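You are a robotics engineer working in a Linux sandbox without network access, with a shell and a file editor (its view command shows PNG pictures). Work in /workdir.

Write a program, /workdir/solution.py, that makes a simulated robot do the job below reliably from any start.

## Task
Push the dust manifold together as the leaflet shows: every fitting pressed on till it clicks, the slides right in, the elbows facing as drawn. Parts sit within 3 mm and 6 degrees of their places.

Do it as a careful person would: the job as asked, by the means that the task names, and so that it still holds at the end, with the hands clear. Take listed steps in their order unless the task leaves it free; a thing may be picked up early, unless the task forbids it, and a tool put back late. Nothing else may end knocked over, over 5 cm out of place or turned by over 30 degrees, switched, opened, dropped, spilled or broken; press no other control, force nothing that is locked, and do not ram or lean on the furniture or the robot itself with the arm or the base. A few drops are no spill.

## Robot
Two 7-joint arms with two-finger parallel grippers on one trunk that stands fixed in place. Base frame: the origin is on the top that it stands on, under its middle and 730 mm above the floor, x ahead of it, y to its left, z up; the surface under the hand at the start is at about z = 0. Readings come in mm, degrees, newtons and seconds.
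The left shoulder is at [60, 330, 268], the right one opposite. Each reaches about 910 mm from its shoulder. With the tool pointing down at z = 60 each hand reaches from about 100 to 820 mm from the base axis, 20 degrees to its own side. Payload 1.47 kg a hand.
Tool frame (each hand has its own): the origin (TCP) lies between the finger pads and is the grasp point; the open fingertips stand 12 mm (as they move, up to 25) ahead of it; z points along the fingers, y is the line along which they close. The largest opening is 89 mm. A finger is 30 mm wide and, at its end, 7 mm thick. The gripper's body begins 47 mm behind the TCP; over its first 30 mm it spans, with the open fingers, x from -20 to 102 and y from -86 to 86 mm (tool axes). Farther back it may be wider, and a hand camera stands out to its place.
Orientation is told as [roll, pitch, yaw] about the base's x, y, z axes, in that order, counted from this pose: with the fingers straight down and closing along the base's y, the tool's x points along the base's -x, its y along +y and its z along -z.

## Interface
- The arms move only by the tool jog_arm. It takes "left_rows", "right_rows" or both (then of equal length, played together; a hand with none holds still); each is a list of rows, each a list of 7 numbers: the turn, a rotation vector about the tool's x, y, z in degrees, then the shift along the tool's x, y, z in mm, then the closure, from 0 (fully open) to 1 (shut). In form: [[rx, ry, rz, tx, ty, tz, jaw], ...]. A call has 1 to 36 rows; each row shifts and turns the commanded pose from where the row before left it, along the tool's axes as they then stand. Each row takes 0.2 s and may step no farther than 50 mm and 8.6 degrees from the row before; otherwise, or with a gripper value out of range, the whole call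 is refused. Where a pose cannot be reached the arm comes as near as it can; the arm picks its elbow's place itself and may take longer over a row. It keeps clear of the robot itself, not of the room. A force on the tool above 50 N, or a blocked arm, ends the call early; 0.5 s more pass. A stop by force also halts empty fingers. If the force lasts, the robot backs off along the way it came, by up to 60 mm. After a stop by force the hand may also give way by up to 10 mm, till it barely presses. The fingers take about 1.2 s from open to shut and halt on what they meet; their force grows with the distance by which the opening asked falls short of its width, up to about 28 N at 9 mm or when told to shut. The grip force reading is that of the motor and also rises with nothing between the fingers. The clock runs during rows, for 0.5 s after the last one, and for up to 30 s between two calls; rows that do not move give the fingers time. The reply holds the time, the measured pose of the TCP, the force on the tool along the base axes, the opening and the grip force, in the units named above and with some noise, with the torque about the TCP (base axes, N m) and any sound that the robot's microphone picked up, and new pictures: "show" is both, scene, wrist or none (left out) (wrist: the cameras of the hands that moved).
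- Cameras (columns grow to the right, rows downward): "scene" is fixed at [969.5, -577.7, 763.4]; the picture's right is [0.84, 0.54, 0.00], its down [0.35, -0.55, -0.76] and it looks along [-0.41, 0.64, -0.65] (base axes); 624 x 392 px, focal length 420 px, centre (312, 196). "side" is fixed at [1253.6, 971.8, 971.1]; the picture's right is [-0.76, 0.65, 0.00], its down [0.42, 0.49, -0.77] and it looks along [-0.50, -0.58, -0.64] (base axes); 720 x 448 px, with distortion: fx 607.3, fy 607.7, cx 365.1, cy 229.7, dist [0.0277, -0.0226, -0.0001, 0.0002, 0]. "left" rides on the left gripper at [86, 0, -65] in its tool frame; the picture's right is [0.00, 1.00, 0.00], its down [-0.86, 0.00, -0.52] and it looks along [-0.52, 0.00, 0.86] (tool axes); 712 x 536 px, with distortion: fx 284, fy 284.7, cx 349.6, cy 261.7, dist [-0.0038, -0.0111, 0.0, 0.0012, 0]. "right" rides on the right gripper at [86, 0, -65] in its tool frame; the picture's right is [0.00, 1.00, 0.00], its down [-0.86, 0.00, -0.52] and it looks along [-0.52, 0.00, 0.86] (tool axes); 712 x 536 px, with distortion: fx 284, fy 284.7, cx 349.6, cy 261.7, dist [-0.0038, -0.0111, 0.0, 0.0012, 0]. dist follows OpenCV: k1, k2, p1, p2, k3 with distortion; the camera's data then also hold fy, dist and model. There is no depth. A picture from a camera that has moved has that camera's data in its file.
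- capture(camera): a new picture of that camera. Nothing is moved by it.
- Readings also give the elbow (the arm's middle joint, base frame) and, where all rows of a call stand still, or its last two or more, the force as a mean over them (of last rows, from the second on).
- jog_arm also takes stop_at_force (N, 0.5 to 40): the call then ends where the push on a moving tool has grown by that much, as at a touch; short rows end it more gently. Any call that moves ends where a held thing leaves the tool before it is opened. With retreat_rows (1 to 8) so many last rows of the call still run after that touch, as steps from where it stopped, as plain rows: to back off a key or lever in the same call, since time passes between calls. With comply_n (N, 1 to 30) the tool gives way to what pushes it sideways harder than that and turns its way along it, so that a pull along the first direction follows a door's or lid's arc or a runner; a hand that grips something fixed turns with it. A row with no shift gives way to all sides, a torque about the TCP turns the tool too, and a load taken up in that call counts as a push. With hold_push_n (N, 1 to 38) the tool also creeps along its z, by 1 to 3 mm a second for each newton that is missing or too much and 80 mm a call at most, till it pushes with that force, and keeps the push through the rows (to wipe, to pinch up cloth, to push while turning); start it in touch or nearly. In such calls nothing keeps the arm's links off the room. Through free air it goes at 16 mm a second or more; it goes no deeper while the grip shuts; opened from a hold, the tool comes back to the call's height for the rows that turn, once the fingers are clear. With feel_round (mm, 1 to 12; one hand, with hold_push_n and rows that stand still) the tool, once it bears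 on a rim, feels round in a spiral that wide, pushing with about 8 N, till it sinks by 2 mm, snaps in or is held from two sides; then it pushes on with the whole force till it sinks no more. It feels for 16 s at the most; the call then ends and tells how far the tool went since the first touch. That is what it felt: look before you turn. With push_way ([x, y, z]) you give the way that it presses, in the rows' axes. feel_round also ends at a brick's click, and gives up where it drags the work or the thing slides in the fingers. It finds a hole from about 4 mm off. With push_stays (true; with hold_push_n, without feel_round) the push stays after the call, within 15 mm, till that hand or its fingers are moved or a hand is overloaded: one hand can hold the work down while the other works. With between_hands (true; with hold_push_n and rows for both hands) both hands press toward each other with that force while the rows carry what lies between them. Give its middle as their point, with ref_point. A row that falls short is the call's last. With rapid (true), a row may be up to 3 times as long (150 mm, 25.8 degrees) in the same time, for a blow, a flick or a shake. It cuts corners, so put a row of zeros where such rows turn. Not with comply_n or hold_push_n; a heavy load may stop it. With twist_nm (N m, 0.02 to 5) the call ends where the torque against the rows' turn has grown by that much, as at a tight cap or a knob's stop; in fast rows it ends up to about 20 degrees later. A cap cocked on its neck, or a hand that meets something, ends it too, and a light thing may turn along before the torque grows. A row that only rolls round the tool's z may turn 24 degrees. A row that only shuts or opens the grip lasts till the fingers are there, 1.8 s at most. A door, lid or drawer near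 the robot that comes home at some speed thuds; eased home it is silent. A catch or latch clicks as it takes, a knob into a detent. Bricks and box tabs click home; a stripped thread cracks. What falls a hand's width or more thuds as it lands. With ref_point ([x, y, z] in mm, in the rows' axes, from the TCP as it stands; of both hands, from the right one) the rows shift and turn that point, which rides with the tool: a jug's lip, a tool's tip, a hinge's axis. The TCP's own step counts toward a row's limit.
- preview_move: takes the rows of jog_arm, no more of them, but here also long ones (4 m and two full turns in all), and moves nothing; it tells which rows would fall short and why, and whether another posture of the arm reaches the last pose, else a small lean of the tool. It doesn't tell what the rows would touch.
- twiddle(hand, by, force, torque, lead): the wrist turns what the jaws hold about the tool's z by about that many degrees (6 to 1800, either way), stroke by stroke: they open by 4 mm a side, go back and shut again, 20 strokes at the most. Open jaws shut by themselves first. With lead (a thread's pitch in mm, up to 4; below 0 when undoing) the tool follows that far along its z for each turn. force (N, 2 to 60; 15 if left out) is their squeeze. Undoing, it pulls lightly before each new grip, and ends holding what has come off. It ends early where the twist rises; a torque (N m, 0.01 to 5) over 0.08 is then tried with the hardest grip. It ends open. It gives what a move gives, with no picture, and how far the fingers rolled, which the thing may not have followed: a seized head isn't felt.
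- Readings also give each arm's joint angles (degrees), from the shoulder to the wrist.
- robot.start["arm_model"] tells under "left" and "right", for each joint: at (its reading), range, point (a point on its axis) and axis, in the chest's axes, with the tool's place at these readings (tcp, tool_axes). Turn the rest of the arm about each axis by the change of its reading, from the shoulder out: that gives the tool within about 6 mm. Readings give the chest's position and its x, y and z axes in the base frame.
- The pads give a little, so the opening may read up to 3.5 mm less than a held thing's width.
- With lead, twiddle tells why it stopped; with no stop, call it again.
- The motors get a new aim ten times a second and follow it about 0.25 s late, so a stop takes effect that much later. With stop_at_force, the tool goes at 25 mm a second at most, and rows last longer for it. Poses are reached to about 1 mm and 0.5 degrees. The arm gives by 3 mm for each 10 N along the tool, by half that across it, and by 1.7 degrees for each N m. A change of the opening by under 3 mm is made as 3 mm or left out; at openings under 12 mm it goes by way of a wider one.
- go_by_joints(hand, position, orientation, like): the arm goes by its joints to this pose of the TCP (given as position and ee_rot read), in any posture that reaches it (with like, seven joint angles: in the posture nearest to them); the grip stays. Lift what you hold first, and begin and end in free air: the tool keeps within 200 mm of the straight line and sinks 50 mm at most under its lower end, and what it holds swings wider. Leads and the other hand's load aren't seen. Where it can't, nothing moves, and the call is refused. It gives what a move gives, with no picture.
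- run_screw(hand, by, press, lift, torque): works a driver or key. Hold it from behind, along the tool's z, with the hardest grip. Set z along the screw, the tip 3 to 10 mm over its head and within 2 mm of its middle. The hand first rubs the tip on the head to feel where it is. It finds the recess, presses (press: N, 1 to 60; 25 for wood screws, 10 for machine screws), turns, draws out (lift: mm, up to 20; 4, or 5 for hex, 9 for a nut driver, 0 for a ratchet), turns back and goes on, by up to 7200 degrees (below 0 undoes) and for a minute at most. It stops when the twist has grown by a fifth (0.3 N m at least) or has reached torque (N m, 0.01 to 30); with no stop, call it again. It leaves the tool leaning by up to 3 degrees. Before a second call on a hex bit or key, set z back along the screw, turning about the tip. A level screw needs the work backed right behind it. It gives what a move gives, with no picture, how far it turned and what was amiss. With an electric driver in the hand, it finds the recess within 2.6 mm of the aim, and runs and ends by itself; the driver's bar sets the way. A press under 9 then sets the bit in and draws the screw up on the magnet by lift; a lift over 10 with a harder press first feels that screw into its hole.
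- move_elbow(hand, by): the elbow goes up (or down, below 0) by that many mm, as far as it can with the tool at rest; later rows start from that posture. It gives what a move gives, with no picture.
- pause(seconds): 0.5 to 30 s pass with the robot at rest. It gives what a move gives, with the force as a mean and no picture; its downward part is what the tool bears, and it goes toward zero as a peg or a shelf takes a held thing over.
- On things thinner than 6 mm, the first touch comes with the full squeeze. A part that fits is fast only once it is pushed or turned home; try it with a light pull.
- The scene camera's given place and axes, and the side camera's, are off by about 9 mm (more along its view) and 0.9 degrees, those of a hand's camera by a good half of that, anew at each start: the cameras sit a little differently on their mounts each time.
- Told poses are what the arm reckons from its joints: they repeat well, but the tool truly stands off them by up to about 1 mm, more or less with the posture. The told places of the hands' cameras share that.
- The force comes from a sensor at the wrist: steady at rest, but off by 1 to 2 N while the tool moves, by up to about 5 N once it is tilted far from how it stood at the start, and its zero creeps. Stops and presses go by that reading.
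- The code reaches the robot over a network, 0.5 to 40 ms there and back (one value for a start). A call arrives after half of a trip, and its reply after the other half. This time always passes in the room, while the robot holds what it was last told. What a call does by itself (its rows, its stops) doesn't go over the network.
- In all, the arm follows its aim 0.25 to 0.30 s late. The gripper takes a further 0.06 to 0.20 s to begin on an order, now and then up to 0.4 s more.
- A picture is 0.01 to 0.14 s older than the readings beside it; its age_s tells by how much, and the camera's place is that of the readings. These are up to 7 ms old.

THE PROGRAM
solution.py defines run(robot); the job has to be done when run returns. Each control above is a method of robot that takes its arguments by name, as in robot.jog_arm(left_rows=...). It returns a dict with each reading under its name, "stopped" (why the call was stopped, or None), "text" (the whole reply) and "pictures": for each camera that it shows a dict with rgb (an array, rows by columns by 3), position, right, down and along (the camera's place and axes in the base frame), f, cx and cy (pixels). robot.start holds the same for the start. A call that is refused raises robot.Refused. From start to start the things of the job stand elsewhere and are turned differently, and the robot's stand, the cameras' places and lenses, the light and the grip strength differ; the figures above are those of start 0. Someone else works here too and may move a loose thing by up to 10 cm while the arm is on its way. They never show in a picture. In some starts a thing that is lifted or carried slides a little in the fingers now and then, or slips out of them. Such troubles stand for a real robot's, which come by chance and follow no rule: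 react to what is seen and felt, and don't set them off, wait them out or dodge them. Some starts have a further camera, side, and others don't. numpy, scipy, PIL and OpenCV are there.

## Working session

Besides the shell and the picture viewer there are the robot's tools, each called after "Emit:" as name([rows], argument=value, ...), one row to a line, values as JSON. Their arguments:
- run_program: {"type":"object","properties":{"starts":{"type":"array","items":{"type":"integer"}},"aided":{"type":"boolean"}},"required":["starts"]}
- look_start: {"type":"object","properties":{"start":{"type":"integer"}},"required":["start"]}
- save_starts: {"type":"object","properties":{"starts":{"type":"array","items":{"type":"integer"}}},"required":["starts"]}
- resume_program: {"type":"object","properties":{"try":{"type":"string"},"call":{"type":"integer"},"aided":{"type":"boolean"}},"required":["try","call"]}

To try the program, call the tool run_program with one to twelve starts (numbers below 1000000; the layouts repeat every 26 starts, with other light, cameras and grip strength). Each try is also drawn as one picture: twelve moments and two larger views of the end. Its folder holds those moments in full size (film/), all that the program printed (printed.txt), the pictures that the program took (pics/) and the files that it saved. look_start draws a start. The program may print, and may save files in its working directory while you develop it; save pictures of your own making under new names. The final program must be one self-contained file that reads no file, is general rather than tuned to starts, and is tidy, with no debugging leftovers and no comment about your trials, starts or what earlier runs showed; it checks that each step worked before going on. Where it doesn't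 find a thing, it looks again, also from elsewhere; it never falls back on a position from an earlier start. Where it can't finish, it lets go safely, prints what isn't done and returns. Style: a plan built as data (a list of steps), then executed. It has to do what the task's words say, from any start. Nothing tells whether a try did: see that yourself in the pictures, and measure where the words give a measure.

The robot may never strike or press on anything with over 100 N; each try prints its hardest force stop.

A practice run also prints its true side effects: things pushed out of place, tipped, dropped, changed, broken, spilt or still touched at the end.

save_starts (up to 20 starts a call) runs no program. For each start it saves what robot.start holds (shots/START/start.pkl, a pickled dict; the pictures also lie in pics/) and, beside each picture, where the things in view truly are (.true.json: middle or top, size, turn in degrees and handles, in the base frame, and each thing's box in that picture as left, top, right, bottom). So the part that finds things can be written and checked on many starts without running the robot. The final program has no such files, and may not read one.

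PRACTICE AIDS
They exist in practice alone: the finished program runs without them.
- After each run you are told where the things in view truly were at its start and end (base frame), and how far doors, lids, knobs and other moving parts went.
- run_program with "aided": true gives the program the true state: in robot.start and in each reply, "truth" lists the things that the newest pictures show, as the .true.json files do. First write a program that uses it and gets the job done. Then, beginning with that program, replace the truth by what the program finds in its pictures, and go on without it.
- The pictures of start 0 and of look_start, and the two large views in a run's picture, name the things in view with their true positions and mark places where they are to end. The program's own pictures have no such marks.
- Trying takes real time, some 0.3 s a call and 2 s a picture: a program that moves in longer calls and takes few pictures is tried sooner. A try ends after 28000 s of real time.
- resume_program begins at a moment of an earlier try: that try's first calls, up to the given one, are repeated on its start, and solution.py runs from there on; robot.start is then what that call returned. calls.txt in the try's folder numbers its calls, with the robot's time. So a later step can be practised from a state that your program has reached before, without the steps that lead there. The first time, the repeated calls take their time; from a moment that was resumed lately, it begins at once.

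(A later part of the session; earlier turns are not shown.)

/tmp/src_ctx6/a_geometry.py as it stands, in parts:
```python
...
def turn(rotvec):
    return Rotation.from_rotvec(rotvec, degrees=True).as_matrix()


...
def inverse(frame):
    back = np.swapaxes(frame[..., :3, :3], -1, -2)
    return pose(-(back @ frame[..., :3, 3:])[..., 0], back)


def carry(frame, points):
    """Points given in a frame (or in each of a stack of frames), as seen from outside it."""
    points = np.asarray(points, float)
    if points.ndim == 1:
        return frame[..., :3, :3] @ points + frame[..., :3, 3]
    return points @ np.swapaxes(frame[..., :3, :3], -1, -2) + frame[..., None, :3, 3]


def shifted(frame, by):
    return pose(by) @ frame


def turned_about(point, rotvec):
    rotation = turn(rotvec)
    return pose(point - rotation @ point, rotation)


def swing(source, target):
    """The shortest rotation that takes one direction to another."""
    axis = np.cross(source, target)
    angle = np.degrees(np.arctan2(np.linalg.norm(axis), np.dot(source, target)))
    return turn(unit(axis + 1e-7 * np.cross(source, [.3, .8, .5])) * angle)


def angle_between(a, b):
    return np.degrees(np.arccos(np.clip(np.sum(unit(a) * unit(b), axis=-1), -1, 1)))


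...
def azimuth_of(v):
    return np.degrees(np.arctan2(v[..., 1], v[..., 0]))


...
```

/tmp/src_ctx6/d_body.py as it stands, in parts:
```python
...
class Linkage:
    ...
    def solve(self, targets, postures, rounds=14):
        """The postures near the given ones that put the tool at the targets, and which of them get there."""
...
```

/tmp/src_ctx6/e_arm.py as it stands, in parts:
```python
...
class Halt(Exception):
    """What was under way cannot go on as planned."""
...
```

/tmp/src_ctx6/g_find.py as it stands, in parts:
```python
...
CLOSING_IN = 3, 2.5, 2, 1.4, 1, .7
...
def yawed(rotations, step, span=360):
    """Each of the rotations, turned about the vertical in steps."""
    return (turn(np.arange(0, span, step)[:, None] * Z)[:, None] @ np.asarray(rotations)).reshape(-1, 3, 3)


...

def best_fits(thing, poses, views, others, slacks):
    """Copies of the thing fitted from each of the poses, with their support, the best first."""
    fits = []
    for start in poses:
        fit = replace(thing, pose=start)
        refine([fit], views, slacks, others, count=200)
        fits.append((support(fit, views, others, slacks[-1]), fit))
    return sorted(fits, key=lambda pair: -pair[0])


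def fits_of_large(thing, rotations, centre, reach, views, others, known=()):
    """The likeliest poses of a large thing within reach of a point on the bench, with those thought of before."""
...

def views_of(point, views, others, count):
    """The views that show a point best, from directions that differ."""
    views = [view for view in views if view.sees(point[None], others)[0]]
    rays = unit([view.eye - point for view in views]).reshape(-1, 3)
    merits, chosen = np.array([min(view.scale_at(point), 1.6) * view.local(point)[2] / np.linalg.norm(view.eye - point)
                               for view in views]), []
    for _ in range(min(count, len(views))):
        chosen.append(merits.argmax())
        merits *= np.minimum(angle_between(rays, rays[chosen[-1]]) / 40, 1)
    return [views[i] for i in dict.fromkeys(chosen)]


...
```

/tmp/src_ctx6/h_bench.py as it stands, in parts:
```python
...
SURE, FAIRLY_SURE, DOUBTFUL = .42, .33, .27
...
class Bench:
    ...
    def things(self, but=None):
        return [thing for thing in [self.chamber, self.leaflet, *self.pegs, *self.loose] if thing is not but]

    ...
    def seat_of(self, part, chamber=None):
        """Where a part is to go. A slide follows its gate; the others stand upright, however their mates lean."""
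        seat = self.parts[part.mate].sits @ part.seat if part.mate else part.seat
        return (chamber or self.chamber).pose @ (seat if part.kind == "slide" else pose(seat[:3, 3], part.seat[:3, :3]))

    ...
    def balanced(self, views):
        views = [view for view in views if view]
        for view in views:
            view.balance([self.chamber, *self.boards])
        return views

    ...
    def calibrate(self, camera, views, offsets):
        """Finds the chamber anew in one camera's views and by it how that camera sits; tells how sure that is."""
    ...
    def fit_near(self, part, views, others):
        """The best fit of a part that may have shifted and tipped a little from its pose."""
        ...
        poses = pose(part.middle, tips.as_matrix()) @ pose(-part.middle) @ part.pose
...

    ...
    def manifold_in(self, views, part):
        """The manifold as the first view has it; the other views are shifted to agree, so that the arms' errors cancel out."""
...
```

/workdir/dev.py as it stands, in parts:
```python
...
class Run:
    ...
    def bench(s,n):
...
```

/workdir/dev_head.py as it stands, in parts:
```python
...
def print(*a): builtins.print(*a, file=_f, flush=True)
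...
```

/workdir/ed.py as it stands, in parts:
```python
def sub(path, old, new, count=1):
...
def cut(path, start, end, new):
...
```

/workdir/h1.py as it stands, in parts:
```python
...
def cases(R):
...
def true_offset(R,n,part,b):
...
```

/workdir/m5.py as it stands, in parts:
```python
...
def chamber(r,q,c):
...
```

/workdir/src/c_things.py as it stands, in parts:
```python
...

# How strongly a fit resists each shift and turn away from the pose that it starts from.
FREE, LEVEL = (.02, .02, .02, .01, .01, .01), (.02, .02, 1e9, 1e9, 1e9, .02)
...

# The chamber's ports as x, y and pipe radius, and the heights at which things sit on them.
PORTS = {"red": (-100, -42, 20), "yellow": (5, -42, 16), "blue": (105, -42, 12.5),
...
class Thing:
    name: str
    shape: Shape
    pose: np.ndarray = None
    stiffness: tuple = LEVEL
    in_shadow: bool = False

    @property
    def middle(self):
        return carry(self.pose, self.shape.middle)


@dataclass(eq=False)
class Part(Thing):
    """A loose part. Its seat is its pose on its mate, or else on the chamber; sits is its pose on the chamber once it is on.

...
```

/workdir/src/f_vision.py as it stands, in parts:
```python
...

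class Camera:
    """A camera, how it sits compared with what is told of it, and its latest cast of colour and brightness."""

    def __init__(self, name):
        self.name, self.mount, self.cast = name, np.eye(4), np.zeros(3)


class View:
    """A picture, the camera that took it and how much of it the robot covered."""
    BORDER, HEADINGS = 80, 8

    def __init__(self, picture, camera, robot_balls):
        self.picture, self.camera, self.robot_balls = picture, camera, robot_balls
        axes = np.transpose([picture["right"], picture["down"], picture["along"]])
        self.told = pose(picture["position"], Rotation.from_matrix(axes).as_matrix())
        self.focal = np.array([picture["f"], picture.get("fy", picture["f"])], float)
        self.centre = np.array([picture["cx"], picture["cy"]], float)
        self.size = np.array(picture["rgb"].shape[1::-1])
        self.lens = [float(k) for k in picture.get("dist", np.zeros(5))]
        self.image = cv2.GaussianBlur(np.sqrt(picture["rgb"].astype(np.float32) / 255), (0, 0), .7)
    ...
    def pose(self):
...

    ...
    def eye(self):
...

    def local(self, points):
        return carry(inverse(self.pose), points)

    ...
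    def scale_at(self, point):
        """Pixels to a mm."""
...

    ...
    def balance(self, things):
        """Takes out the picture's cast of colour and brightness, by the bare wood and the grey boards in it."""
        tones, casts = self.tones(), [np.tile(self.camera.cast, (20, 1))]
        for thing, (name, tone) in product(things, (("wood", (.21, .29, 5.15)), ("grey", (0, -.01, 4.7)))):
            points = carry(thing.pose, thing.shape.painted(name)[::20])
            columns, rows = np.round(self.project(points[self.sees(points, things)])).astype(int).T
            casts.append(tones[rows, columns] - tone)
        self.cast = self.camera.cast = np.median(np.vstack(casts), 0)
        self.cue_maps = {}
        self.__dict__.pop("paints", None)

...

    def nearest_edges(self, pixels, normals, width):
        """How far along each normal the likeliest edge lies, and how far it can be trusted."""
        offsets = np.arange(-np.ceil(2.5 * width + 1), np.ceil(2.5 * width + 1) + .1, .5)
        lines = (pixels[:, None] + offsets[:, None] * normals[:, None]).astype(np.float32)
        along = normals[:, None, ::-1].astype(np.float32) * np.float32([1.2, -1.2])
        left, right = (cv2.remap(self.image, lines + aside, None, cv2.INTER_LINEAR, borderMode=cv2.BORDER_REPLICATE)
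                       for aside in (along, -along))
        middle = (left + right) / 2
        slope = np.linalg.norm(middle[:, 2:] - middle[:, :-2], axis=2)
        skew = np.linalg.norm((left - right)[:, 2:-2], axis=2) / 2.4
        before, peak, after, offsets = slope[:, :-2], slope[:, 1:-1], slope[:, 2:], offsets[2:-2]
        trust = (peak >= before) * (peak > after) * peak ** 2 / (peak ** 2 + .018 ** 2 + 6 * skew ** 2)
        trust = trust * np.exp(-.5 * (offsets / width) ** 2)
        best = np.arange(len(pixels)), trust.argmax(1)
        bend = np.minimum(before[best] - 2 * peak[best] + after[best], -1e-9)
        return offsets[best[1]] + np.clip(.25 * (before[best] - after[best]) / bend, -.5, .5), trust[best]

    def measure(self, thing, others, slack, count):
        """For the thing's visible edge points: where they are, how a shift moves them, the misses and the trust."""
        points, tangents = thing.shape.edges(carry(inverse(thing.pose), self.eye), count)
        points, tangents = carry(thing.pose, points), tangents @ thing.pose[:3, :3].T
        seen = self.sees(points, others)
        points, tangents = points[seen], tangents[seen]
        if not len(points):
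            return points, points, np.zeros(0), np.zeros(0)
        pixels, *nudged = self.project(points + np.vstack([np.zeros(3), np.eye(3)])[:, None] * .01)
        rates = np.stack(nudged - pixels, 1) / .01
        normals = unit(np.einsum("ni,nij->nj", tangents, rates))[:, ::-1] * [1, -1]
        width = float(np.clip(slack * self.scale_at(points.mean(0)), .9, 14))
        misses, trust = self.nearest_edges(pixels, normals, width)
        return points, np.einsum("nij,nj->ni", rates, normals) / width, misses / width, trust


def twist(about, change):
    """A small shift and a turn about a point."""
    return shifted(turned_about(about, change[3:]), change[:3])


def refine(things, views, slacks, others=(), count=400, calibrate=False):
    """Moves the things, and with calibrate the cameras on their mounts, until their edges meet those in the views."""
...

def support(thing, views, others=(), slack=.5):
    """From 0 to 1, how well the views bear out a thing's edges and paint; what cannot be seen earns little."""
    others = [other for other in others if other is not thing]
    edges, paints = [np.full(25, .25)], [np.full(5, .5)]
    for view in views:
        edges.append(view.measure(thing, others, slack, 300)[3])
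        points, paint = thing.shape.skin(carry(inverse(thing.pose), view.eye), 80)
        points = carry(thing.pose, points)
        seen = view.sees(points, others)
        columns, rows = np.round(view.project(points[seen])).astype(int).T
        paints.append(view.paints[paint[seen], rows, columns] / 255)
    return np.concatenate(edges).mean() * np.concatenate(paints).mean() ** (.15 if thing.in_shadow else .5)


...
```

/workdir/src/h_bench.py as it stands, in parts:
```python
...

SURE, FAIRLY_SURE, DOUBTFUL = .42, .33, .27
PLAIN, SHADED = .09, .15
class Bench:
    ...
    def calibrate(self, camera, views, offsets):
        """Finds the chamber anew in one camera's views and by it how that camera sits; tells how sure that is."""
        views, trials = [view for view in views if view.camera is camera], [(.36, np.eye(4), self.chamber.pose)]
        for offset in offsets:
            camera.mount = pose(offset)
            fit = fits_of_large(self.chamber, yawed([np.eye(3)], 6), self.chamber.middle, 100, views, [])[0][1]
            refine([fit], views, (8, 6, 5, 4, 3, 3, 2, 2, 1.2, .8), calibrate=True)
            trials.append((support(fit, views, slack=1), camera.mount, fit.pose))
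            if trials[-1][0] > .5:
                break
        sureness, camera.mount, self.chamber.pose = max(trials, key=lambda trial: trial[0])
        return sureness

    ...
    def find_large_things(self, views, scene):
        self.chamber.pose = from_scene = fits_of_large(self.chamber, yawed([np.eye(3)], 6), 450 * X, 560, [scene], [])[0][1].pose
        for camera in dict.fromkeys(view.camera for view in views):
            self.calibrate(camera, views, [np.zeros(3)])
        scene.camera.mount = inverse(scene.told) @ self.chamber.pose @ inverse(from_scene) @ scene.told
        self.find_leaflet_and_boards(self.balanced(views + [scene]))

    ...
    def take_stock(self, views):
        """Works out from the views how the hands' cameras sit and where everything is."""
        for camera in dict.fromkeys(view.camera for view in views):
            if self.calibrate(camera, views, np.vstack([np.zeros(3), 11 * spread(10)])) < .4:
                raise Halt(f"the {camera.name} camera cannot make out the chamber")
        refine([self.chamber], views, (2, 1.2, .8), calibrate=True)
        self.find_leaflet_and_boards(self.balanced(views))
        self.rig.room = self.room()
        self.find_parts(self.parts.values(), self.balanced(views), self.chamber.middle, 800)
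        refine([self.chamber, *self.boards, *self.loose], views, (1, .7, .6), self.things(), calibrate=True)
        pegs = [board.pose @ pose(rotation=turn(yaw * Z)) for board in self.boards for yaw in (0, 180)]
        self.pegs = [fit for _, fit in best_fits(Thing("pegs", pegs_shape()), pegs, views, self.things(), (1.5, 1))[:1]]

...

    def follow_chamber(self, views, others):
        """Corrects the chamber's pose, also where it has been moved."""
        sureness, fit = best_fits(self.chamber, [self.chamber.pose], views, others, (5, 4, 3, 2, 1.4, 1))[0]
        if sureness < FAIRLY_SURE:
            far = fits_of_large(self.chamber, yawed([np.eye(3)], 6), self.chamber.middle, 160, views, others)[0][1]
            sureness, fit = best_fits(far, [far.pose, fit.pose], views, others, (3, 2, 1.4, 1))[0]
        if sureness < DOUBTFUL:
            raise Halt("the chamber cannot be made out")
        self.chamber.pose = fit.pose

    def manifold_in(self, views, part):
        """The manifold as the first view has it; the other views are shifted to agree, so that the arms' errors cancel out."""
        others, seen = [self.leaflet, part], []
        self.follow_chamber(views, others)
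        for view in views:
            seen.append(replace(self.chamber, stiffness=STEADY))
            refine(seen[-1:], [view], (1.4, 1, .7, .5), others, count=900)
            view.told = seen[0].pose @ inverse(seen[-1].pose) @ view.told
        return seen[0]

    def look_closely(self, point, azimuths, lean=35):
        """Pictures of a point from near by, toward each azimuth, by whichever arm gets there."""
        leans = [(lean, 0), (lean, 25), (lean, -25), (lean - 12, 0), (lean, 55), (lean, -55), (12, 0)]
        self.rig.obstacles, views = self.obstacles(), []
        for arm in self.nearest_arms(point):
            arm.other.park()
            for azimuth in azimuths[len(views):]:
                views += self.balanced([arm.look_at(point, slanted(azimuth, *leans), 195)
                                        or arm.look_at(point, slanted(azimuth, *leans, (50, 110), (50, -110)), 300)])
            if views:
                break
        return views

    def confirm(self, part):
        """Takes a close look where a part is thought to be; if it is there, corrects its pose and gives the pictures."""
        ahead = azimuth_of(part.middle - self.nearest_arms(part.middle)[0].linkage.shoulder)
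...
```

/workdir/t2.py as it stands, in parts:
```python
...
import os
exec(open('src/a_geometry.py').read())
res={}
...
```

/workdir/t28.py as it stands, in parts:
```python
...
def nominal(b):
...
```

```bash
cd /workdir && export OMP_NUM_THREADS=1 OPENBLAS_NUM_THREADS=1; python - <<'P'
from ed import *
cut('f_vision.py','class Camera:','class View:','''class Camera:
    """A camera, how it sits compared with what is told of it, and its latest cast of colour and brightness."""
    stiffness, damping = (0,) * 6, (.05, .05, .05, 3, 3, 3)

    def __init__(self, name):
        self.name, self.mount, self.cast = name, np.eye(4), np.zeros(3)

    def nudge(self, change):
        self.mount = self.mount @ twist(np.zeros(3), change)


''')
sub('f_vision.py','''    BORDER, HEADINGS = 80, 8
''','''    BORDER, HEADINGS = 80, 8
    stiffness, damping = STEADY, DAMPING
''')
sub('f_vision.py','''    def local(self, points):''','''    def nudge(self, change):
        self.told = self.pose @ twist(np.zeros(3), change) @ inverse(self.camera.mount)

    def local(self, points):''')
sub('f_vision.py','''        self.cast = self.camera.cast = np.median(np.vstack(casts), 0)''','''        casts = np.vstack(casts)
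        self.cast = self.camera.cast = np.median(casts[abs(casts[:, :2]).max(1) < .15], 0)''')
sub('f_vision.py','''    def nearest_edges(self, pixels, normals, width):
        """How far along each normal the likeliest edge lies, and how far it can be trusted."""
        offsets = np.arange(-np.ceil(2.5 * width + 1), np.ceil(2.5 * width + 1) + .1, .5)''','''    def nearest_edges(self, pixels, normals, widths):
        """How far along each normal the likeliest edge lies, and how far it can be trusted."""
        reach = np.ceil(2.5 * widths.max() + 1)
        offsets = np.arange(-reach, reach + .1, .5)''')
sub('f_vision.py',"(offsets / width) ** 2)","(offsets / widths[:, None]) ** 2)")
sub('f_vision.py','''        width = float(np.clip(slack * self.scale_at(points.mean(0)), .9, 14))
        misses, trust = self.nearest_edges(pixels, normals, width)
        return points, np.einsum("nij,nj->ni", rates, normals) / width, misses / width, trust''','''        widths = np.clip(slack * self.focal[0] / self.local(points)[:, 2], .9, 14)
        misses, trust = self.nearest_edges(pixels, normals, widths)
        return points, np.einsum("nij,nj->ni", rates, normals) / widths[:, None], misses / widths, trust''')
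cut('f_vision.py','def twist(about','def support(','''def refine(things, views, slacks, others=(), count=400, also=()):
    """Moves the things, and also some cameras on their mounts or single views, until the edges meet those seen."""
    owners = [*things, *also]
    block = {owner: slice(6 * i, 6 * i + 6) for i, owner in enumerate(owners)}
    stiffness, damping = (np.concatenate([getattr(owner, name) for owner in owners]) for name in ("stiffness", "damping"))
    moved = np.zeros(len(damping))
    for slack in slacks:
        rates, misses, trusts = [], [], []
        for thing, view in product(things, views):
            points, pulls, miss, trust = view.measure(thing, [t for t in others if t is not thing], slack, count)
            rate, axes = np.zeros((len(points), len(damping))), view.pose[:3, :3]
            rate[:, block[thing]] = np.hstack([pulls, np.radians(np.cross(points - thing.middle, pulls))])
            for owner in block.keys() & {view, view.camera}:
                rate[:, block[owner]] = -np.hstack([pulls @ axes, np.radians(np.cross(points - view.eye, pulls)) @ axes])
            rates.append(rate), misses.append(miss), trusts.append(trust)
        rates, misses, trusts = np.vstack(rates), np.concatenate(misses), np.concatenate(trusts)
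        change, spring = np.zeros(len(damping)), stiffness * min(.7 / slack, 1) ** 2
        for _ in range(5):
            weighted = rates.T * trusts / (1 + (misses - rates @ change) ** 2 / .6) ** 2
            change = np.linalg.solve(weighted @ rates + np.diag(spring + damping), weighted @ misses - spring * moved)
        moved += change
        for owner in owners:
            owner.nudge(change[block[owner]])


''')
sub('a_geometry.py','def swing(source','''def twist(about, change):
    """A small shift and a turn about a point."""
    return shifted(turned_about(about, change[3:]), change[:3])


def swing(source''')
cut('c_things.py','# How strongly a fit','# The chamber','''# How strongly a fit resists each shift and turn away from the pose that it starts from, and each single step.
FREE, LEVEL = (0, 0, 0, 0, 0, 0), (0, 0, 1e12, 1e12, 1e12, 0)
KNOWN, STEADY = (10, 10, 10, 6, 6, 6), (3, 3, 3, 80, 80, 30)
DAMPING = .02, .02, .02, .01, .01, .01

''')
sub('c_things.py','''    in_shadow: bool = False

    @property
    def middle(self):
        return carry(self.pose, self.shape.middle)
''','''    in_shadow: bool = False
    damping = DAMPING

    @property
    def middle(self):
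        return carry(self.pose, self.shape.middle)

    def nudge(self, change):
        self.pose = twist(self.middle, change) @ self.pose
''')
sub('h_bench.py',"(8, 6, 5, 4, 3, 3, 2, 2, 1.2, .8), calibrate=True)","(8, 6, 5, 4, 3, 3, 2, 2, 1.2, .8), also=[camera])")
sub('h_bench.py','''        for camera in dict.fromkeys(view.camera for view in views):
            if self.calibrate(''','''        cameras = list(dict.fromkeys(view.camera for view in views))
        for camera in cameras:
            if self.calibrate(''')
sub('h_bench.py',"(2, 1.2, .8), calibrate=True)","(2, 1.2, .8), also=cameras)")
sub('h_bench.py',"self.things(), calibrate=True)","self.things(), also=cameras)")
cut('h_bench.py','    def follow_chamber','    def look_closely','''    def manifold_in(self, views, part):
        """The manifold as the first view has it; the other views are shifted to agree, so that the arms' errors cancel out."""
        others = [self.leaflet, part]

        def fits_from(start):
            manifold = replace(self.chamber, stiffness=STEADY)
            return [best_fits(manifold, [start], [view], others, (5, 4, *CLOSING_IN), 700)[0] for view in views]

        def best(fits):
            return max(fits, key=lambda pair: pair[0])

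        fits = fits_from(self.chamber.pose)
        if best(fits)[0] < FAIRLY_SURE:
            far = fits_from(fits_of_large(self.chamber, yawed([np.eye(3)], 6), self.chamber.middle, 160, views, others)[0][1].pose)
            fits = far if best(far)[0] > max(best(fits)[0] + .08, FAIRLY_SURE) else fits
        sureness, clearest = best(fits)
        if sureness < LOST:
            raise Halt("the chamber cannot be made out")
        if sureness > FAIRLY_SURE:
            self.chamber.pose = pose(clearest.pose[:3, 3] * (X + Y), turn(azimuth_of(clearest.pose[:3, 0]) * Z))
        for view, (_, fit) in zip(views, fits):
            view.told = fits[0][1].pose @ inverse(fit.pose) @ view.told
        return fits[0][1]

''')
sub('h_bench.py',"SURE, FAIRLY_SURE, DOUBTFUL = .42, .33, .27","SURE, FAIRLY_SURE, DOUBTFUL, LOST = .42, .33, .27, .2")
sub('g_find.py',"def best_fits(thing, poses, views, others, slacks):","def best_fits(thing, poses, views, others, slacks, count=200):")
sub('g_find.py',"others, count=200)\n        fits.append","others, count)\n        fits.append")
P
grep -n "calibrate" src/*.py
cat > h3.py <<'P'
# replay of check_grasp / inspect against truth
from dev import *
from t28 import nominal
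from h1 import cases,true_offset
import sys
for d in sys.argv[1:]:
    R=Run(d); last=None
    for n,kind in cases(R):
        b=R.bench(n); nominal(b); p=b.part
        if last==(p.name,kind) and (p.kind!='slide' or n%4): continue
        last=(p.name,kind)
        tc,tt,ty,cc,cy=true_offset(R,n,p,b)
        if cc[2]<0: break
        V=b.balanced([R.view(n),R.view(n+1)]); t=time.time()
        try: m=b.manifold_in(V,p)
        except Halt as e: print(n,e); continue
        O=[m,b.leaflet]
        f=replace(p,stiffness=KNOWN,in_shadow=True,pose=p.pose if kind=='line' else b.seat_of(p,m))
        def err(f,m):
            rel=carry(inverse(m.pose),f.middle)-turn(-cy*Z)@(tc-cc*(X+Y))
            return '%s t%4.1f y%4.1f'%(rel.round(1),angle_between(f.pose[:3,2],Z)-tt,0 if p.is_round else (azimuth_of(f.pose[:3,0])-ty+45)%90-45)
        s1,a=best_fits(f,[f.pose],V,O,CLOSING_IN)[0]; e1=err(a,m)
        s3,c=b.fit_near(f,V,O); e3=err(c,m)
        j=replace(f); refine([m,j],V,CLOSING_IN+(.5,),[m,j,b.leaflet],also=V[1:]); s2=support(j,V,O,.7)
        print(d[-3:],n,kind,p.name.ljust(12),'seq %.2f'%s1,e1.ljust(30),'joint %.2f'%s2,err(j,m).ljust(30),'far %.2f'%s3,e3,flush=True)
P
python h3.py 019_start105 > /tmp/a1 & python h3.py 019_start112 019_start113 > /tmp/a2; wait; cat /tmp/a1 /tmp/a2
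```

```text
src/h_bench.py:55:    def calibrate(self, camera, views, offsets):
src/h_bench.py:81:            self.calibrate(camera, views, [np.zeros(3)])
src/h_bench.py:125:            if self.calibrate(camera, views, np.vstack([np.zeros(3), 11 * spread(10)])) < .4:
105 32 line cap          seq 0.52 [ 0.1 -0.1  0. ] t-1.8 y 0.0   joint 0.52 [-0.1 -0.1 -0.1] t-1.8 y 0.0   far 0.54 [ 0.2 -0.1  0.5] t 0.1 y 0.0
105 34 insp cap          seq 0.55 [-0.3  0.  -0.3] t 0.1 y 0.0   joint 0.57 [-0.3  0.  -0.5] t 0.1 y 0.0   far 0.57 [-0.3 -0.2 -0.9] t 2.0 y 0.0
105 40 line blue gate    seq 0.48 [-0.5 -0.4 -0.3] t-0.9 y-0.2   joint 0.49 [-0.7 -0.4 -0.5] t-1.0 y-0.2   far 0.49 [-0.7 -0.4 -0.3] t-0.1 y-0.8
105 42 insp blue gate    seq 0.49 [-0.2  0.1 -0.6] t 0.1 y-0.0   joint 0.49 [-0.3  0.1 -0.7] t 0.1 y 0.0   far 0.49 [-0.4  0.  -0.8] t 1.2 y-0.2
105 49 line yellow gate  seq 0.50 [-0.5 -0.   0.4] t-1.8 y-0.1   joint 0.52 [-0.5 -0.   0.2] t-1.7 y 0.2   far 0.52 [-0.7 -0.2 -0.3] t-0.1 y-0.1
105 51 insp yellow gate  seq 0.53 [-0.8 -0.2 -0.7] t 0.2 y-0.2   joint 0.55 [-0.8 -0.2 -0.8] t 0.2 y-0.3   far 0.54 [-0.8 -0.2 -0.9] t 0.9 y-0.8
105 61 line red gate     seq 0.20 [-0.4  0.3  6.7] t-10.9 y-0.2  joint 0.20 [-0.4  0.3  6.9] t-10.9 y-0.2  far 0.50 [ 0.9  0.5 -0.3] t-1.3 y-1.0
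105 65 insp red gate     seq 0.52 [-0.3  1.1 -0.5] t 0.2 y-1.0   joint 0.54 [-0.4  1.2 -0.4] t 0.3 y-0.8   far 0.53 [-0.5  0.9 -0.2] t 2.1 y-1.4
105 71 line blue slide   seq 0.26 [ 1.4 -0.3 -1.2] t 0.2 y-0.2   joint 0.31 [ 1.2 -0.3 -1. ] t 0.1 y-0.2   far 0.43 [ 6.3 -5.4 -9.5] t23.3 y18.5
105 83 insp blue slide   seq 0.48 [-0.1  0.5  0.2] t-0.8 y-0.8   joint 0.46 [-0.1  0.5  0.3] t-0.8 y-0.8   far 0.53 [-0.2 -0.1 -0.3] t-0.8 y-0.2
105 94 line yellow slide seq 0.27 [0.3 0.7 1.8] t-3.5 y-0.2      joint 0.39 [-0.2  1.   1.7] t-3.5 y-0.0   far 0.56 [-0.6  0.5 -0.5] t-0.7 y-0.0
105 96 line yellow slide seq 0.37 [-0.3 -0.1  1. ] t-5.9 y 1.1   joint 0.45 [-0.1  0.9  0.7] t-5.9 y 1.3   far 0.59 [-0.8 -0.3 -0.6] t-0.9 y-0.0
105 100 insp yellow slide seq 0.56 [-1.  -0.4  0.2] t 0.3 y 0.0   joint 0.56 [-0.9 -0.2  0. ] t 0.2 y 0.0   far 0.59 [-1.  -0.7 -0.7] t 0.3 y 0.0
105 106 line red slide    seq 0.46 [-0.3  1.2 -0.3] t 0.3 y 0.2   joint 0.47 [-0.7  1.  -0.5] t 0.4 y 0.1   far 0.49 [-0.5  1.4  0.1] t 0.7 y 0.6
105 108 line red slide    seq 0.40 [-1.8  0.4 -1.3] t-3.4 y 1.4   joint 0.42 [-1.7  0.2 -1.2] t-3.6 y 1.4   far 0.47 [ 0.3  0.5 -1. ] t 0.2 y 1.4
105 112 line red slide    seq 0.40 [-1.5 -0.7 -1.3] t-3.2 y 1.7   joint 0.40 [-1.4 -0.9 -1. ] t-3.3 y 1.6   far 0.45 [ 1.3 -0.  -1.4] t 1.1 y-1.1
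105 116 line red slide    seq 0.41 [-1.1 -0.  -0.8] t-2.0 y 1.2   joint 0.41 [-1.2  0.1 -0.7] t-2.0 y 1.1   far 0.45 [ 1.2  0.9 -0.8] t 1.0 y-1.6
105 120 line red slide    seq 0.41 [-1.8  0.3 -1.1] t-2.8 y 1.4   joint 0.39 [-2.   0.2 -1.1] t-2.8 y 1.4   far 0.42 [-2.6 -0.1 -0.5] t-2.6 y 3.0
105 124 line red slide    seq 0.40 [-1.6 -0.2 -0.6] t-3.2 y 2.2   joint 0.39 [-1.6 -0.2 -0.6] t-3.4 y 2.1   far 0.41 [-2.1 -0.2 -0.6] t-3.3 y 3.3
105 135 insp red slide    seq 0.57 [-0.2  0.8  0.3] t 0.1 y 0.2   joint 0.59 [-0.1  0.6  0. ] t 0.1 y 0.1   far 0.61 [-0.2  0.1  0.1] t 0.8 y 0.4
105 141 line small riser  seq 0.52 [-0.5 -0.1 -0.6] t-0.8 y 0.0   joint 0.59 [-0.3 -0.3 -0.9] t-0.6 y 0.0   far 0.57 [-0.4 -0.1 -0.1] t-0.5 y 0.0
105 145 insp small riser  seq 0.61 [-0.   0.3  0.3] t 0.0 y 0.0   joint 0.61 [-0.2  0.1  0.1] t 0.0 y 0.0   far 0.61 [-0.1  0.3  0.3] t 0.1 y 0.0
105 151 line medium riser seq 0.37 [-1.3 -0.  -0.9] t-1.7 y 0.0   joint 0.50 [-1.  -0.5 -0.9] t-1.9 y 0.0   far 0.58 [-1.  -0.7  0.3] t-0.4 y 0.0
105 155 insp medium riser seq 0.58 [-0.8 -1.   0. ] t 0.1 y 0.0   joint 0.66 [-0.9 -1.4  0.2] t 0.0 y 0.0   far 0.65 [-1.2 -1.4  0.5] t 0.1 y 0.0
105 161 line large riser  seq 0.46 [ 0.2 -0.8 -1.2] t 0.2 y 0.0   joint 0.55 [ 0.  -0.9 -0.9] t 0.4 y 0.0   far 0.55 [ 0.  -1.1  0.2] t 0.3 y 0.0
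105 163 insp large riser  seq 0.57 [-0.1 -0.4  0.2] t 0.3 y 0.0   joint 0.59 [ 0.2 -0.3  0.3] t 0.4 y 0.0   far 0.57 [-0.  -0.4  0.4] t 0.6 y 0.0
105 172 line small elbow  seq 0.41 [ 0.4 -0.3  1.1] t-2.8 y 1.1   joint 0.50 [ 0.4 -0.7  0.7] t-2.6 y 1.2   far 0.56 [ 0.6 -0.7  0.2] t-0.6 y 0.4
105 174 insp small elbow  seq 0.52 [ 0.  -0.9 -0.3] t 0.3 y 1.8   joint 0.54 [ 0.3 -1.2 -0.3] t 0.3 y 1.9   far 0.55 [ 0.3 -0.5 -0.2] t 0.2 y-0.1
105 180 line medium elbow seq 0.56 [ 0.4  0.1 -1.1] t 0.3 y-0.9   joint 0.58 [ 0.2 -0.  -0.8] t 0.4 y-0.9   far 0.59 [-0.1  0.2 -0.4] t 0.7 y-1.5
105 182 insp medium elbow seq 0.56 [-0.  -0.  -0.8] t 0.1 y-0.3   joint 0.58 [-0.2 -0.1 -0.9] t 0.3 y-0.3   far 0.57 [-0.3  0.1 -0.3] t 0.7 y-0.5
105 191 line large elbow  seq 0.45 [ 0.5 -0.7 -0.4] t 0.2 y 0.0   joint 0.58 [-0.1  0.  -0.8] t 0.2 y 0.1   far 0.57 [-0.3  0.1 -0.9] t 0.7 y 1.5
105 195 insp large elbow  seq 0.50 [-0.   0.4 -1.8] t 0.1 y 0.9   joint 0.53 [-0.1  0.3 -1.4] t 0.1 y 0.9   far 0.56 [ 0.3  0.5 -0.8] t 0.1 y 0.0
112 26 line adaptor      seq 0.50 [-0.8  0.3 -1.2] t 0.2 y 0.0   joint 0.55 [-0.7  0.6 -0.8] t 0.3 y 0.0   far 0.56 [-0.7  0.9 -0.4] t 0.6 y 0.0
112 28 insp adaptor      seq 0.46 [-0.7  0.6  0.2] t-0.7 y 0.0   joint 0.48 [-0.6  0.5  0. ] t-0.4 y 0.0   far 0.48 [-0.6  0.7  0.2] t 0.8 y 0.0
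112 34 line cap          seq 0.56 [ 0.3 -0.  -1.2] t-0.7 y 0.0   joint 0.56 [ 0.2  0.1 -1.3] t-0.8 y 0.0   far 0.58 [-0.1 -0.2 -0.8] t-0.3 y 0.0
112 36 insp cap          seq 0.63 [-0.9 -0.1 -0.2] t 0.2 y 0.0   joint 0.65 [-0.7 -0.1 -0.5] t 0.1 y 0.0   far 0.65 [-1.3 -0.3 -0.1] t 0.2 y 0.0
112 45 line blue gate    seq 0.36 [-1.9 -0.4 -1.9] t-1.8 y-0.5   joint 0.45 [-0.9 -0.  -1.1] t-1.7 y-0.5   far 0.56 [-0.3  0.4  0.2] t 0.3 y-0.7
112 47 insp blue gate    seq 0.51 [-0.3  1.1 -0.4] t 0.2 y-0.1   joint 0.52 [-0.4  1.1 -0.6] t 0.3 y-0.0   far 0.53 [-0.1  0.9 -0.4] t 2.0 y 0.4
112 53 line yellow gate  seq 0.57 [0.8 0.7 0.2] t-0.9 y-0.5      joint 0.56 [0.8 0.7 0.1] t-0.8 y-0.6      far 0.56 [0.4 0.6 0. ] t-0.2 y-0.0
112 55 insp yellow gate  seq 0.53 [ 0.1  0.9 -0.6] t 0.1 y-0.2   joint 0.53 [ 0.2  0.8 -0.7] t 0.2 y-0.2   far 0.55 [-0.   0.8 -0.8] t 0.5 y 0.2
112 65 line red gate     seq 0.46 [ 1.7 -0.2  0.2] t-0.8 y-0.2   joint 0.48 [ 1.7 -0.1  0.1] t-0.7 y-0.2   far 0.56 [-0.2 -0.3 -1. ] t-0.2 y-0.1
112 67 insp red gate     seq 0.52 [ 0.6 -0.1 -0.5] t 0.2 y 0.6   joint 0.53 [ 0.6 -0.1 -0.8] t 0.1 y 0.4   far 0.54 [ 0.4 -0.4 -0.8] t 1.2 y-0.1
112 78 line blue slide   seq 0.57 [ 0.4  0.  -0.6] t-0.7 y 0.5   joint 0.59 [ 0.5 -0.  -0.6] t-0.7 y 0.4   far 0.58 [ 0.6  0.5 -0.1] t 0.2 y-0.5
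112 80 insp blue slide   seq 0.45 [0.  0.9 0.3] t-0.9 y-0.1      joint 0.47 [0.1 0.9 0.3] t-0.9 y-0.1      far 0.50 [0.  0.3 0.8] t 2.5 y 0.5
112 86 line yellow slide seq 0.50 [ 1.1  0.2 -0.6] t-0.5 y-0.2   joint 0.35 [ 2.4  0.2 -0.6] t-0.6 y 0.1   far 0.59 [ 0.4  0.2 -0.9] t 0.1 y 0.1
112 88 insp yellow slide seq 0.49 [1.  0.6 0.4] t 0.1 y 0.6      joint 0.56 [0.9 0.4 0.5] t 0.1 y 0.6      far 0.58 [ 1.  -0.5  0.7] t 2.4 y 0.1
113 41 line adaptor      seq 0.50 [ 0.1  0.7 -1.3] t-0.6 y 0.0   joint 0.53 [-0.2  0.7 -1. ] t-0.5 y 0.0   far 0.57 [-0.3  0.3 -0.4] t-0.0 y 0.0
113 43 insp adaptor      seq 0.51 [ 0.1 -0.4 -0. ] t-0.5 y 0.0   joint 0.53 [-0.1 -0.3 -0.2] t-0.2 y 0.0   far 0.54 [ 0.2 -0.4 -0. ] t-0.0 y 0.0
113 49 line cap          seq 0.52 [ 0.6  0.6 -1.3] t-0.8 y 0.0   joint 0.53 [ 0.5  0.6 -1.2] t-0.8 y 0.0   far 0.55 [ 0.2 -0.4 -0.7] t 1.4 y 0.0
113 51 insp cap          seq 0.58 [-0.3 -0.4 -0.6] t 0.4 y 0.0   joint 0.58 [-0.3 -0.5 -0.6] t 0.3 y 0.0   far 0.63 [-0.1 -0.4 -0.9] t 2.3 y 0.0
113 61 line blue gate    seq 0.43 [0.4 0.2 0.5] t-3.7 y 0.1      joint 0.45 [0.3 0.2 0.3] t-3.5 y 0.2      far 0.56 [-0.   0.1 -0.1] t-1.0 y-0.0
113 65 insp blue gate    seq 0.53 [-0.5  0.3 -0.6] t 0.1 y-0.0   joint 0.53 [-0.7  0.2 -0.7] t 0.2 y 0.0   far 0.53 [-0.6  0.1 -0.8] t 1.3 y 0.9
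113 72 line yellow gate  seq 0.54 [-0.2  0.8  0.2] t-0.8 y 0.1   joint 0.62 [-0.2  0.2  0.2] t-0.6 y 0.1   far 0.63 [ 0.3 -0.1  0.2] t 0.6 y 0.1
113 74 insp yellow gate  seq 0.62 [-0.7  0.2 -0.5] t 0.1 y-0.1   joint 0.62 [-0.6  0.2 -0.6] t 0.1 y-0.1   far 0.62 [-0.7  0.2 -0.6] t 0.3 y-0.2
113 82 line red gate     seq 0.56 [ 0.5  0.1 -0.5] t 0.2 y-0.1   joint 0.56 [ 0.4  0.3 -0.5] t 0.1 y 0.0   far 0.57 [ 0.2  0.1 -0.4] t 0.1 y 0.2
113 84 insp red gate     seq 0.56 [-1.   0.3 -0.5] t 0.1 y 0.1   joint 0.56 [-0.7  0.3 -0.6] t 0.1 y 0.1   far 0.56 [-1.   0.3 -0.5] t 0.4 y 0.3
113 95 line blue slide   seq 0.29 [ 0.3 -0.2  7.2] t-19.8 y-0.6  joint 0.30 [ 0.4 -0.2  7.1] t-19.8 y-0.6  far 0.59 [-0.   0.  -0.2] t-0.1 y-0.4
113 104 line blue slide   seq 0.63 [-0.1 -0.2  0.1] t-0.1 y-0.0   joint 0.64 [-0.1 -0.2 -0.1] t-0.2 y-0.0   far 0.64 [-0.  -0.2 -0.1] t-0.2 y-0.0
113 108 line blue slide   seq 0.50 [-1.3 -0.7  0.8] t-0.5 y 0.2   joint 0.57 [-1.5 -0.8  0.3] t-0.4 y 0.3   far 0.64 [-1.2 -1.1 -0.2] t-0.4 y-0.0
113 112 line blue slide   seq 0.46 [-0.1  0.2  0.5] t-0.3 y-0.6   joint 0.58 [-0.2 -0.1 -0.4] t-0.3 y-0.6   far 0.64 [ 0.1 -0.3 -0.6] t-0.2 y-0.7
113 116 line blue slide   seq 0.42 [-0.4  0.3  1. ] t-0.2 y 0.4   joint 0.55 [-0.9 -0.  -0.3] t-0.2 y 0.4   far 0.63 [-0.2 -0.1 -0.6] t-0.2 y 0.0
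113 120 line blue slide   seq 0.51 [-0.7  0.1  0.4] t-0.7 y-0.4   joint 0.58 [-0.8 -0.  -0.2] t-0.7 y-0.4   far 0.63 [-0.5 -0.5 -0.4] t-0.8 y-0.7
113 159 line yellow slide seq 0.55 [ 0.3 -0.7 -0.2] t-1.5 y 0.3   joint 0.55 [ 0.3 -0.6 -0.2] t-1.5 y 0.3   far 0.62 [ 0.3 -0.3 -0.5] t-0.2 y 0.4
113 161 insp yellow slide seq 0.60 [0.3 0.  0.3] t 0.1 y 0.4      joint 0.59 [0.2 0.1 0.4] t 0.1 y 0.4      far 0.61 [ 0.8  0.3 -0.4] t 1.6 y-0.2
113 167 line red slide    seq 0.54 [-0.1  0.6 -0.6] t-0.7 y 0.0   joint 0.55 [ 0.1  0.6 -0.8] t-0.6 y 0.0   far 0.56 [-0.5  0.9 -0.8] t-0.2 y 0.9
113 169 insp red slide    seq 0.55 [-0.4  0.5  0.2] t 0.2 y-0.4   joint 0.54 [-0.4  0.6 -0.1] t 0.2 y-0.4   far 0.54 [-0.6  0.1 -0.3] t 0.8 y 0.0
113 178 line small riser  seq 0.56 [0.3 0.4 0. ] t 0.1 y 0.0      joint 0.58 [0.1 0.1 0. ] t 0.1 y 0.0      far 0.61 [ 0.1 -0.1  0.1] t 0.6 y 0.0
113 180 insp small riser  seq 0.64 [ 0.2 -0.4  0.4] t 0.1 y 0.0   joint 0.65 [ 0.1 -0.2  0.2] t 0.2 y 0.0   far 0.65 [ 0.2 -0.4  0.4] t 0.4 y 0.0
113 186 line medium riser seq 0.52 [ 0.3  1.1 -0.9] t 0.4 y 0.0   joint 0.54 [ 0.2  1.1 -1. ] t 0.4 y 0.0   far 0.57 [ 0.3  1.3 -0.6] t 1.1 y 0.0
113 188 insp medium riser seq 0.57 [ 0.1  0.9 -0.4] t 0.1 y 0.0   joint 0.57 [ 0.   1.  -0.4] t 0.0 y 0.0   far 0.59 [ 0.2  1.  -0.4] t 0.9 y 0.0
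113 199 line large riser  seq 0.57 [ 0.6  1.2 -0.7] t 0.1 y 0.0   joint 0.60 [ 0.3  1.  -0.6] t 0.1 y 0.0   far 0.59 [ 0.5  0.8 -0.5] t 0.3 y 0.0
113 201 insp large riser  seq 0.63 [0.2 0.8 0.3] t 0.0 y 0.0      joint 0.63 [0.2 1.  0.1] t 0.0 y 0.0      far 0.63 [0.3 0.8 0.4] t 0.1 y 0.0
113 223 line medium elbow seq 0.48 [-0.3 -0.4  0.1] t-0.8 y 0.5   joint 0.56 [-0.3  0.  -0.1] t-0.6 y 0.5   far 0.56 [-0.4  0.6 -0.3] t-0.2 y 0.3
113 232 insp medium elbow seq 0.66 [ 0.4  0.7 -0.9] t 0.2 y-0.4   joint 0.67 [ 0.4  0.6 -1. ] t 0.3 y-0.5   far 0.66 [ 0.4  0.6 -0.8] t 0.3 y-0.5
```

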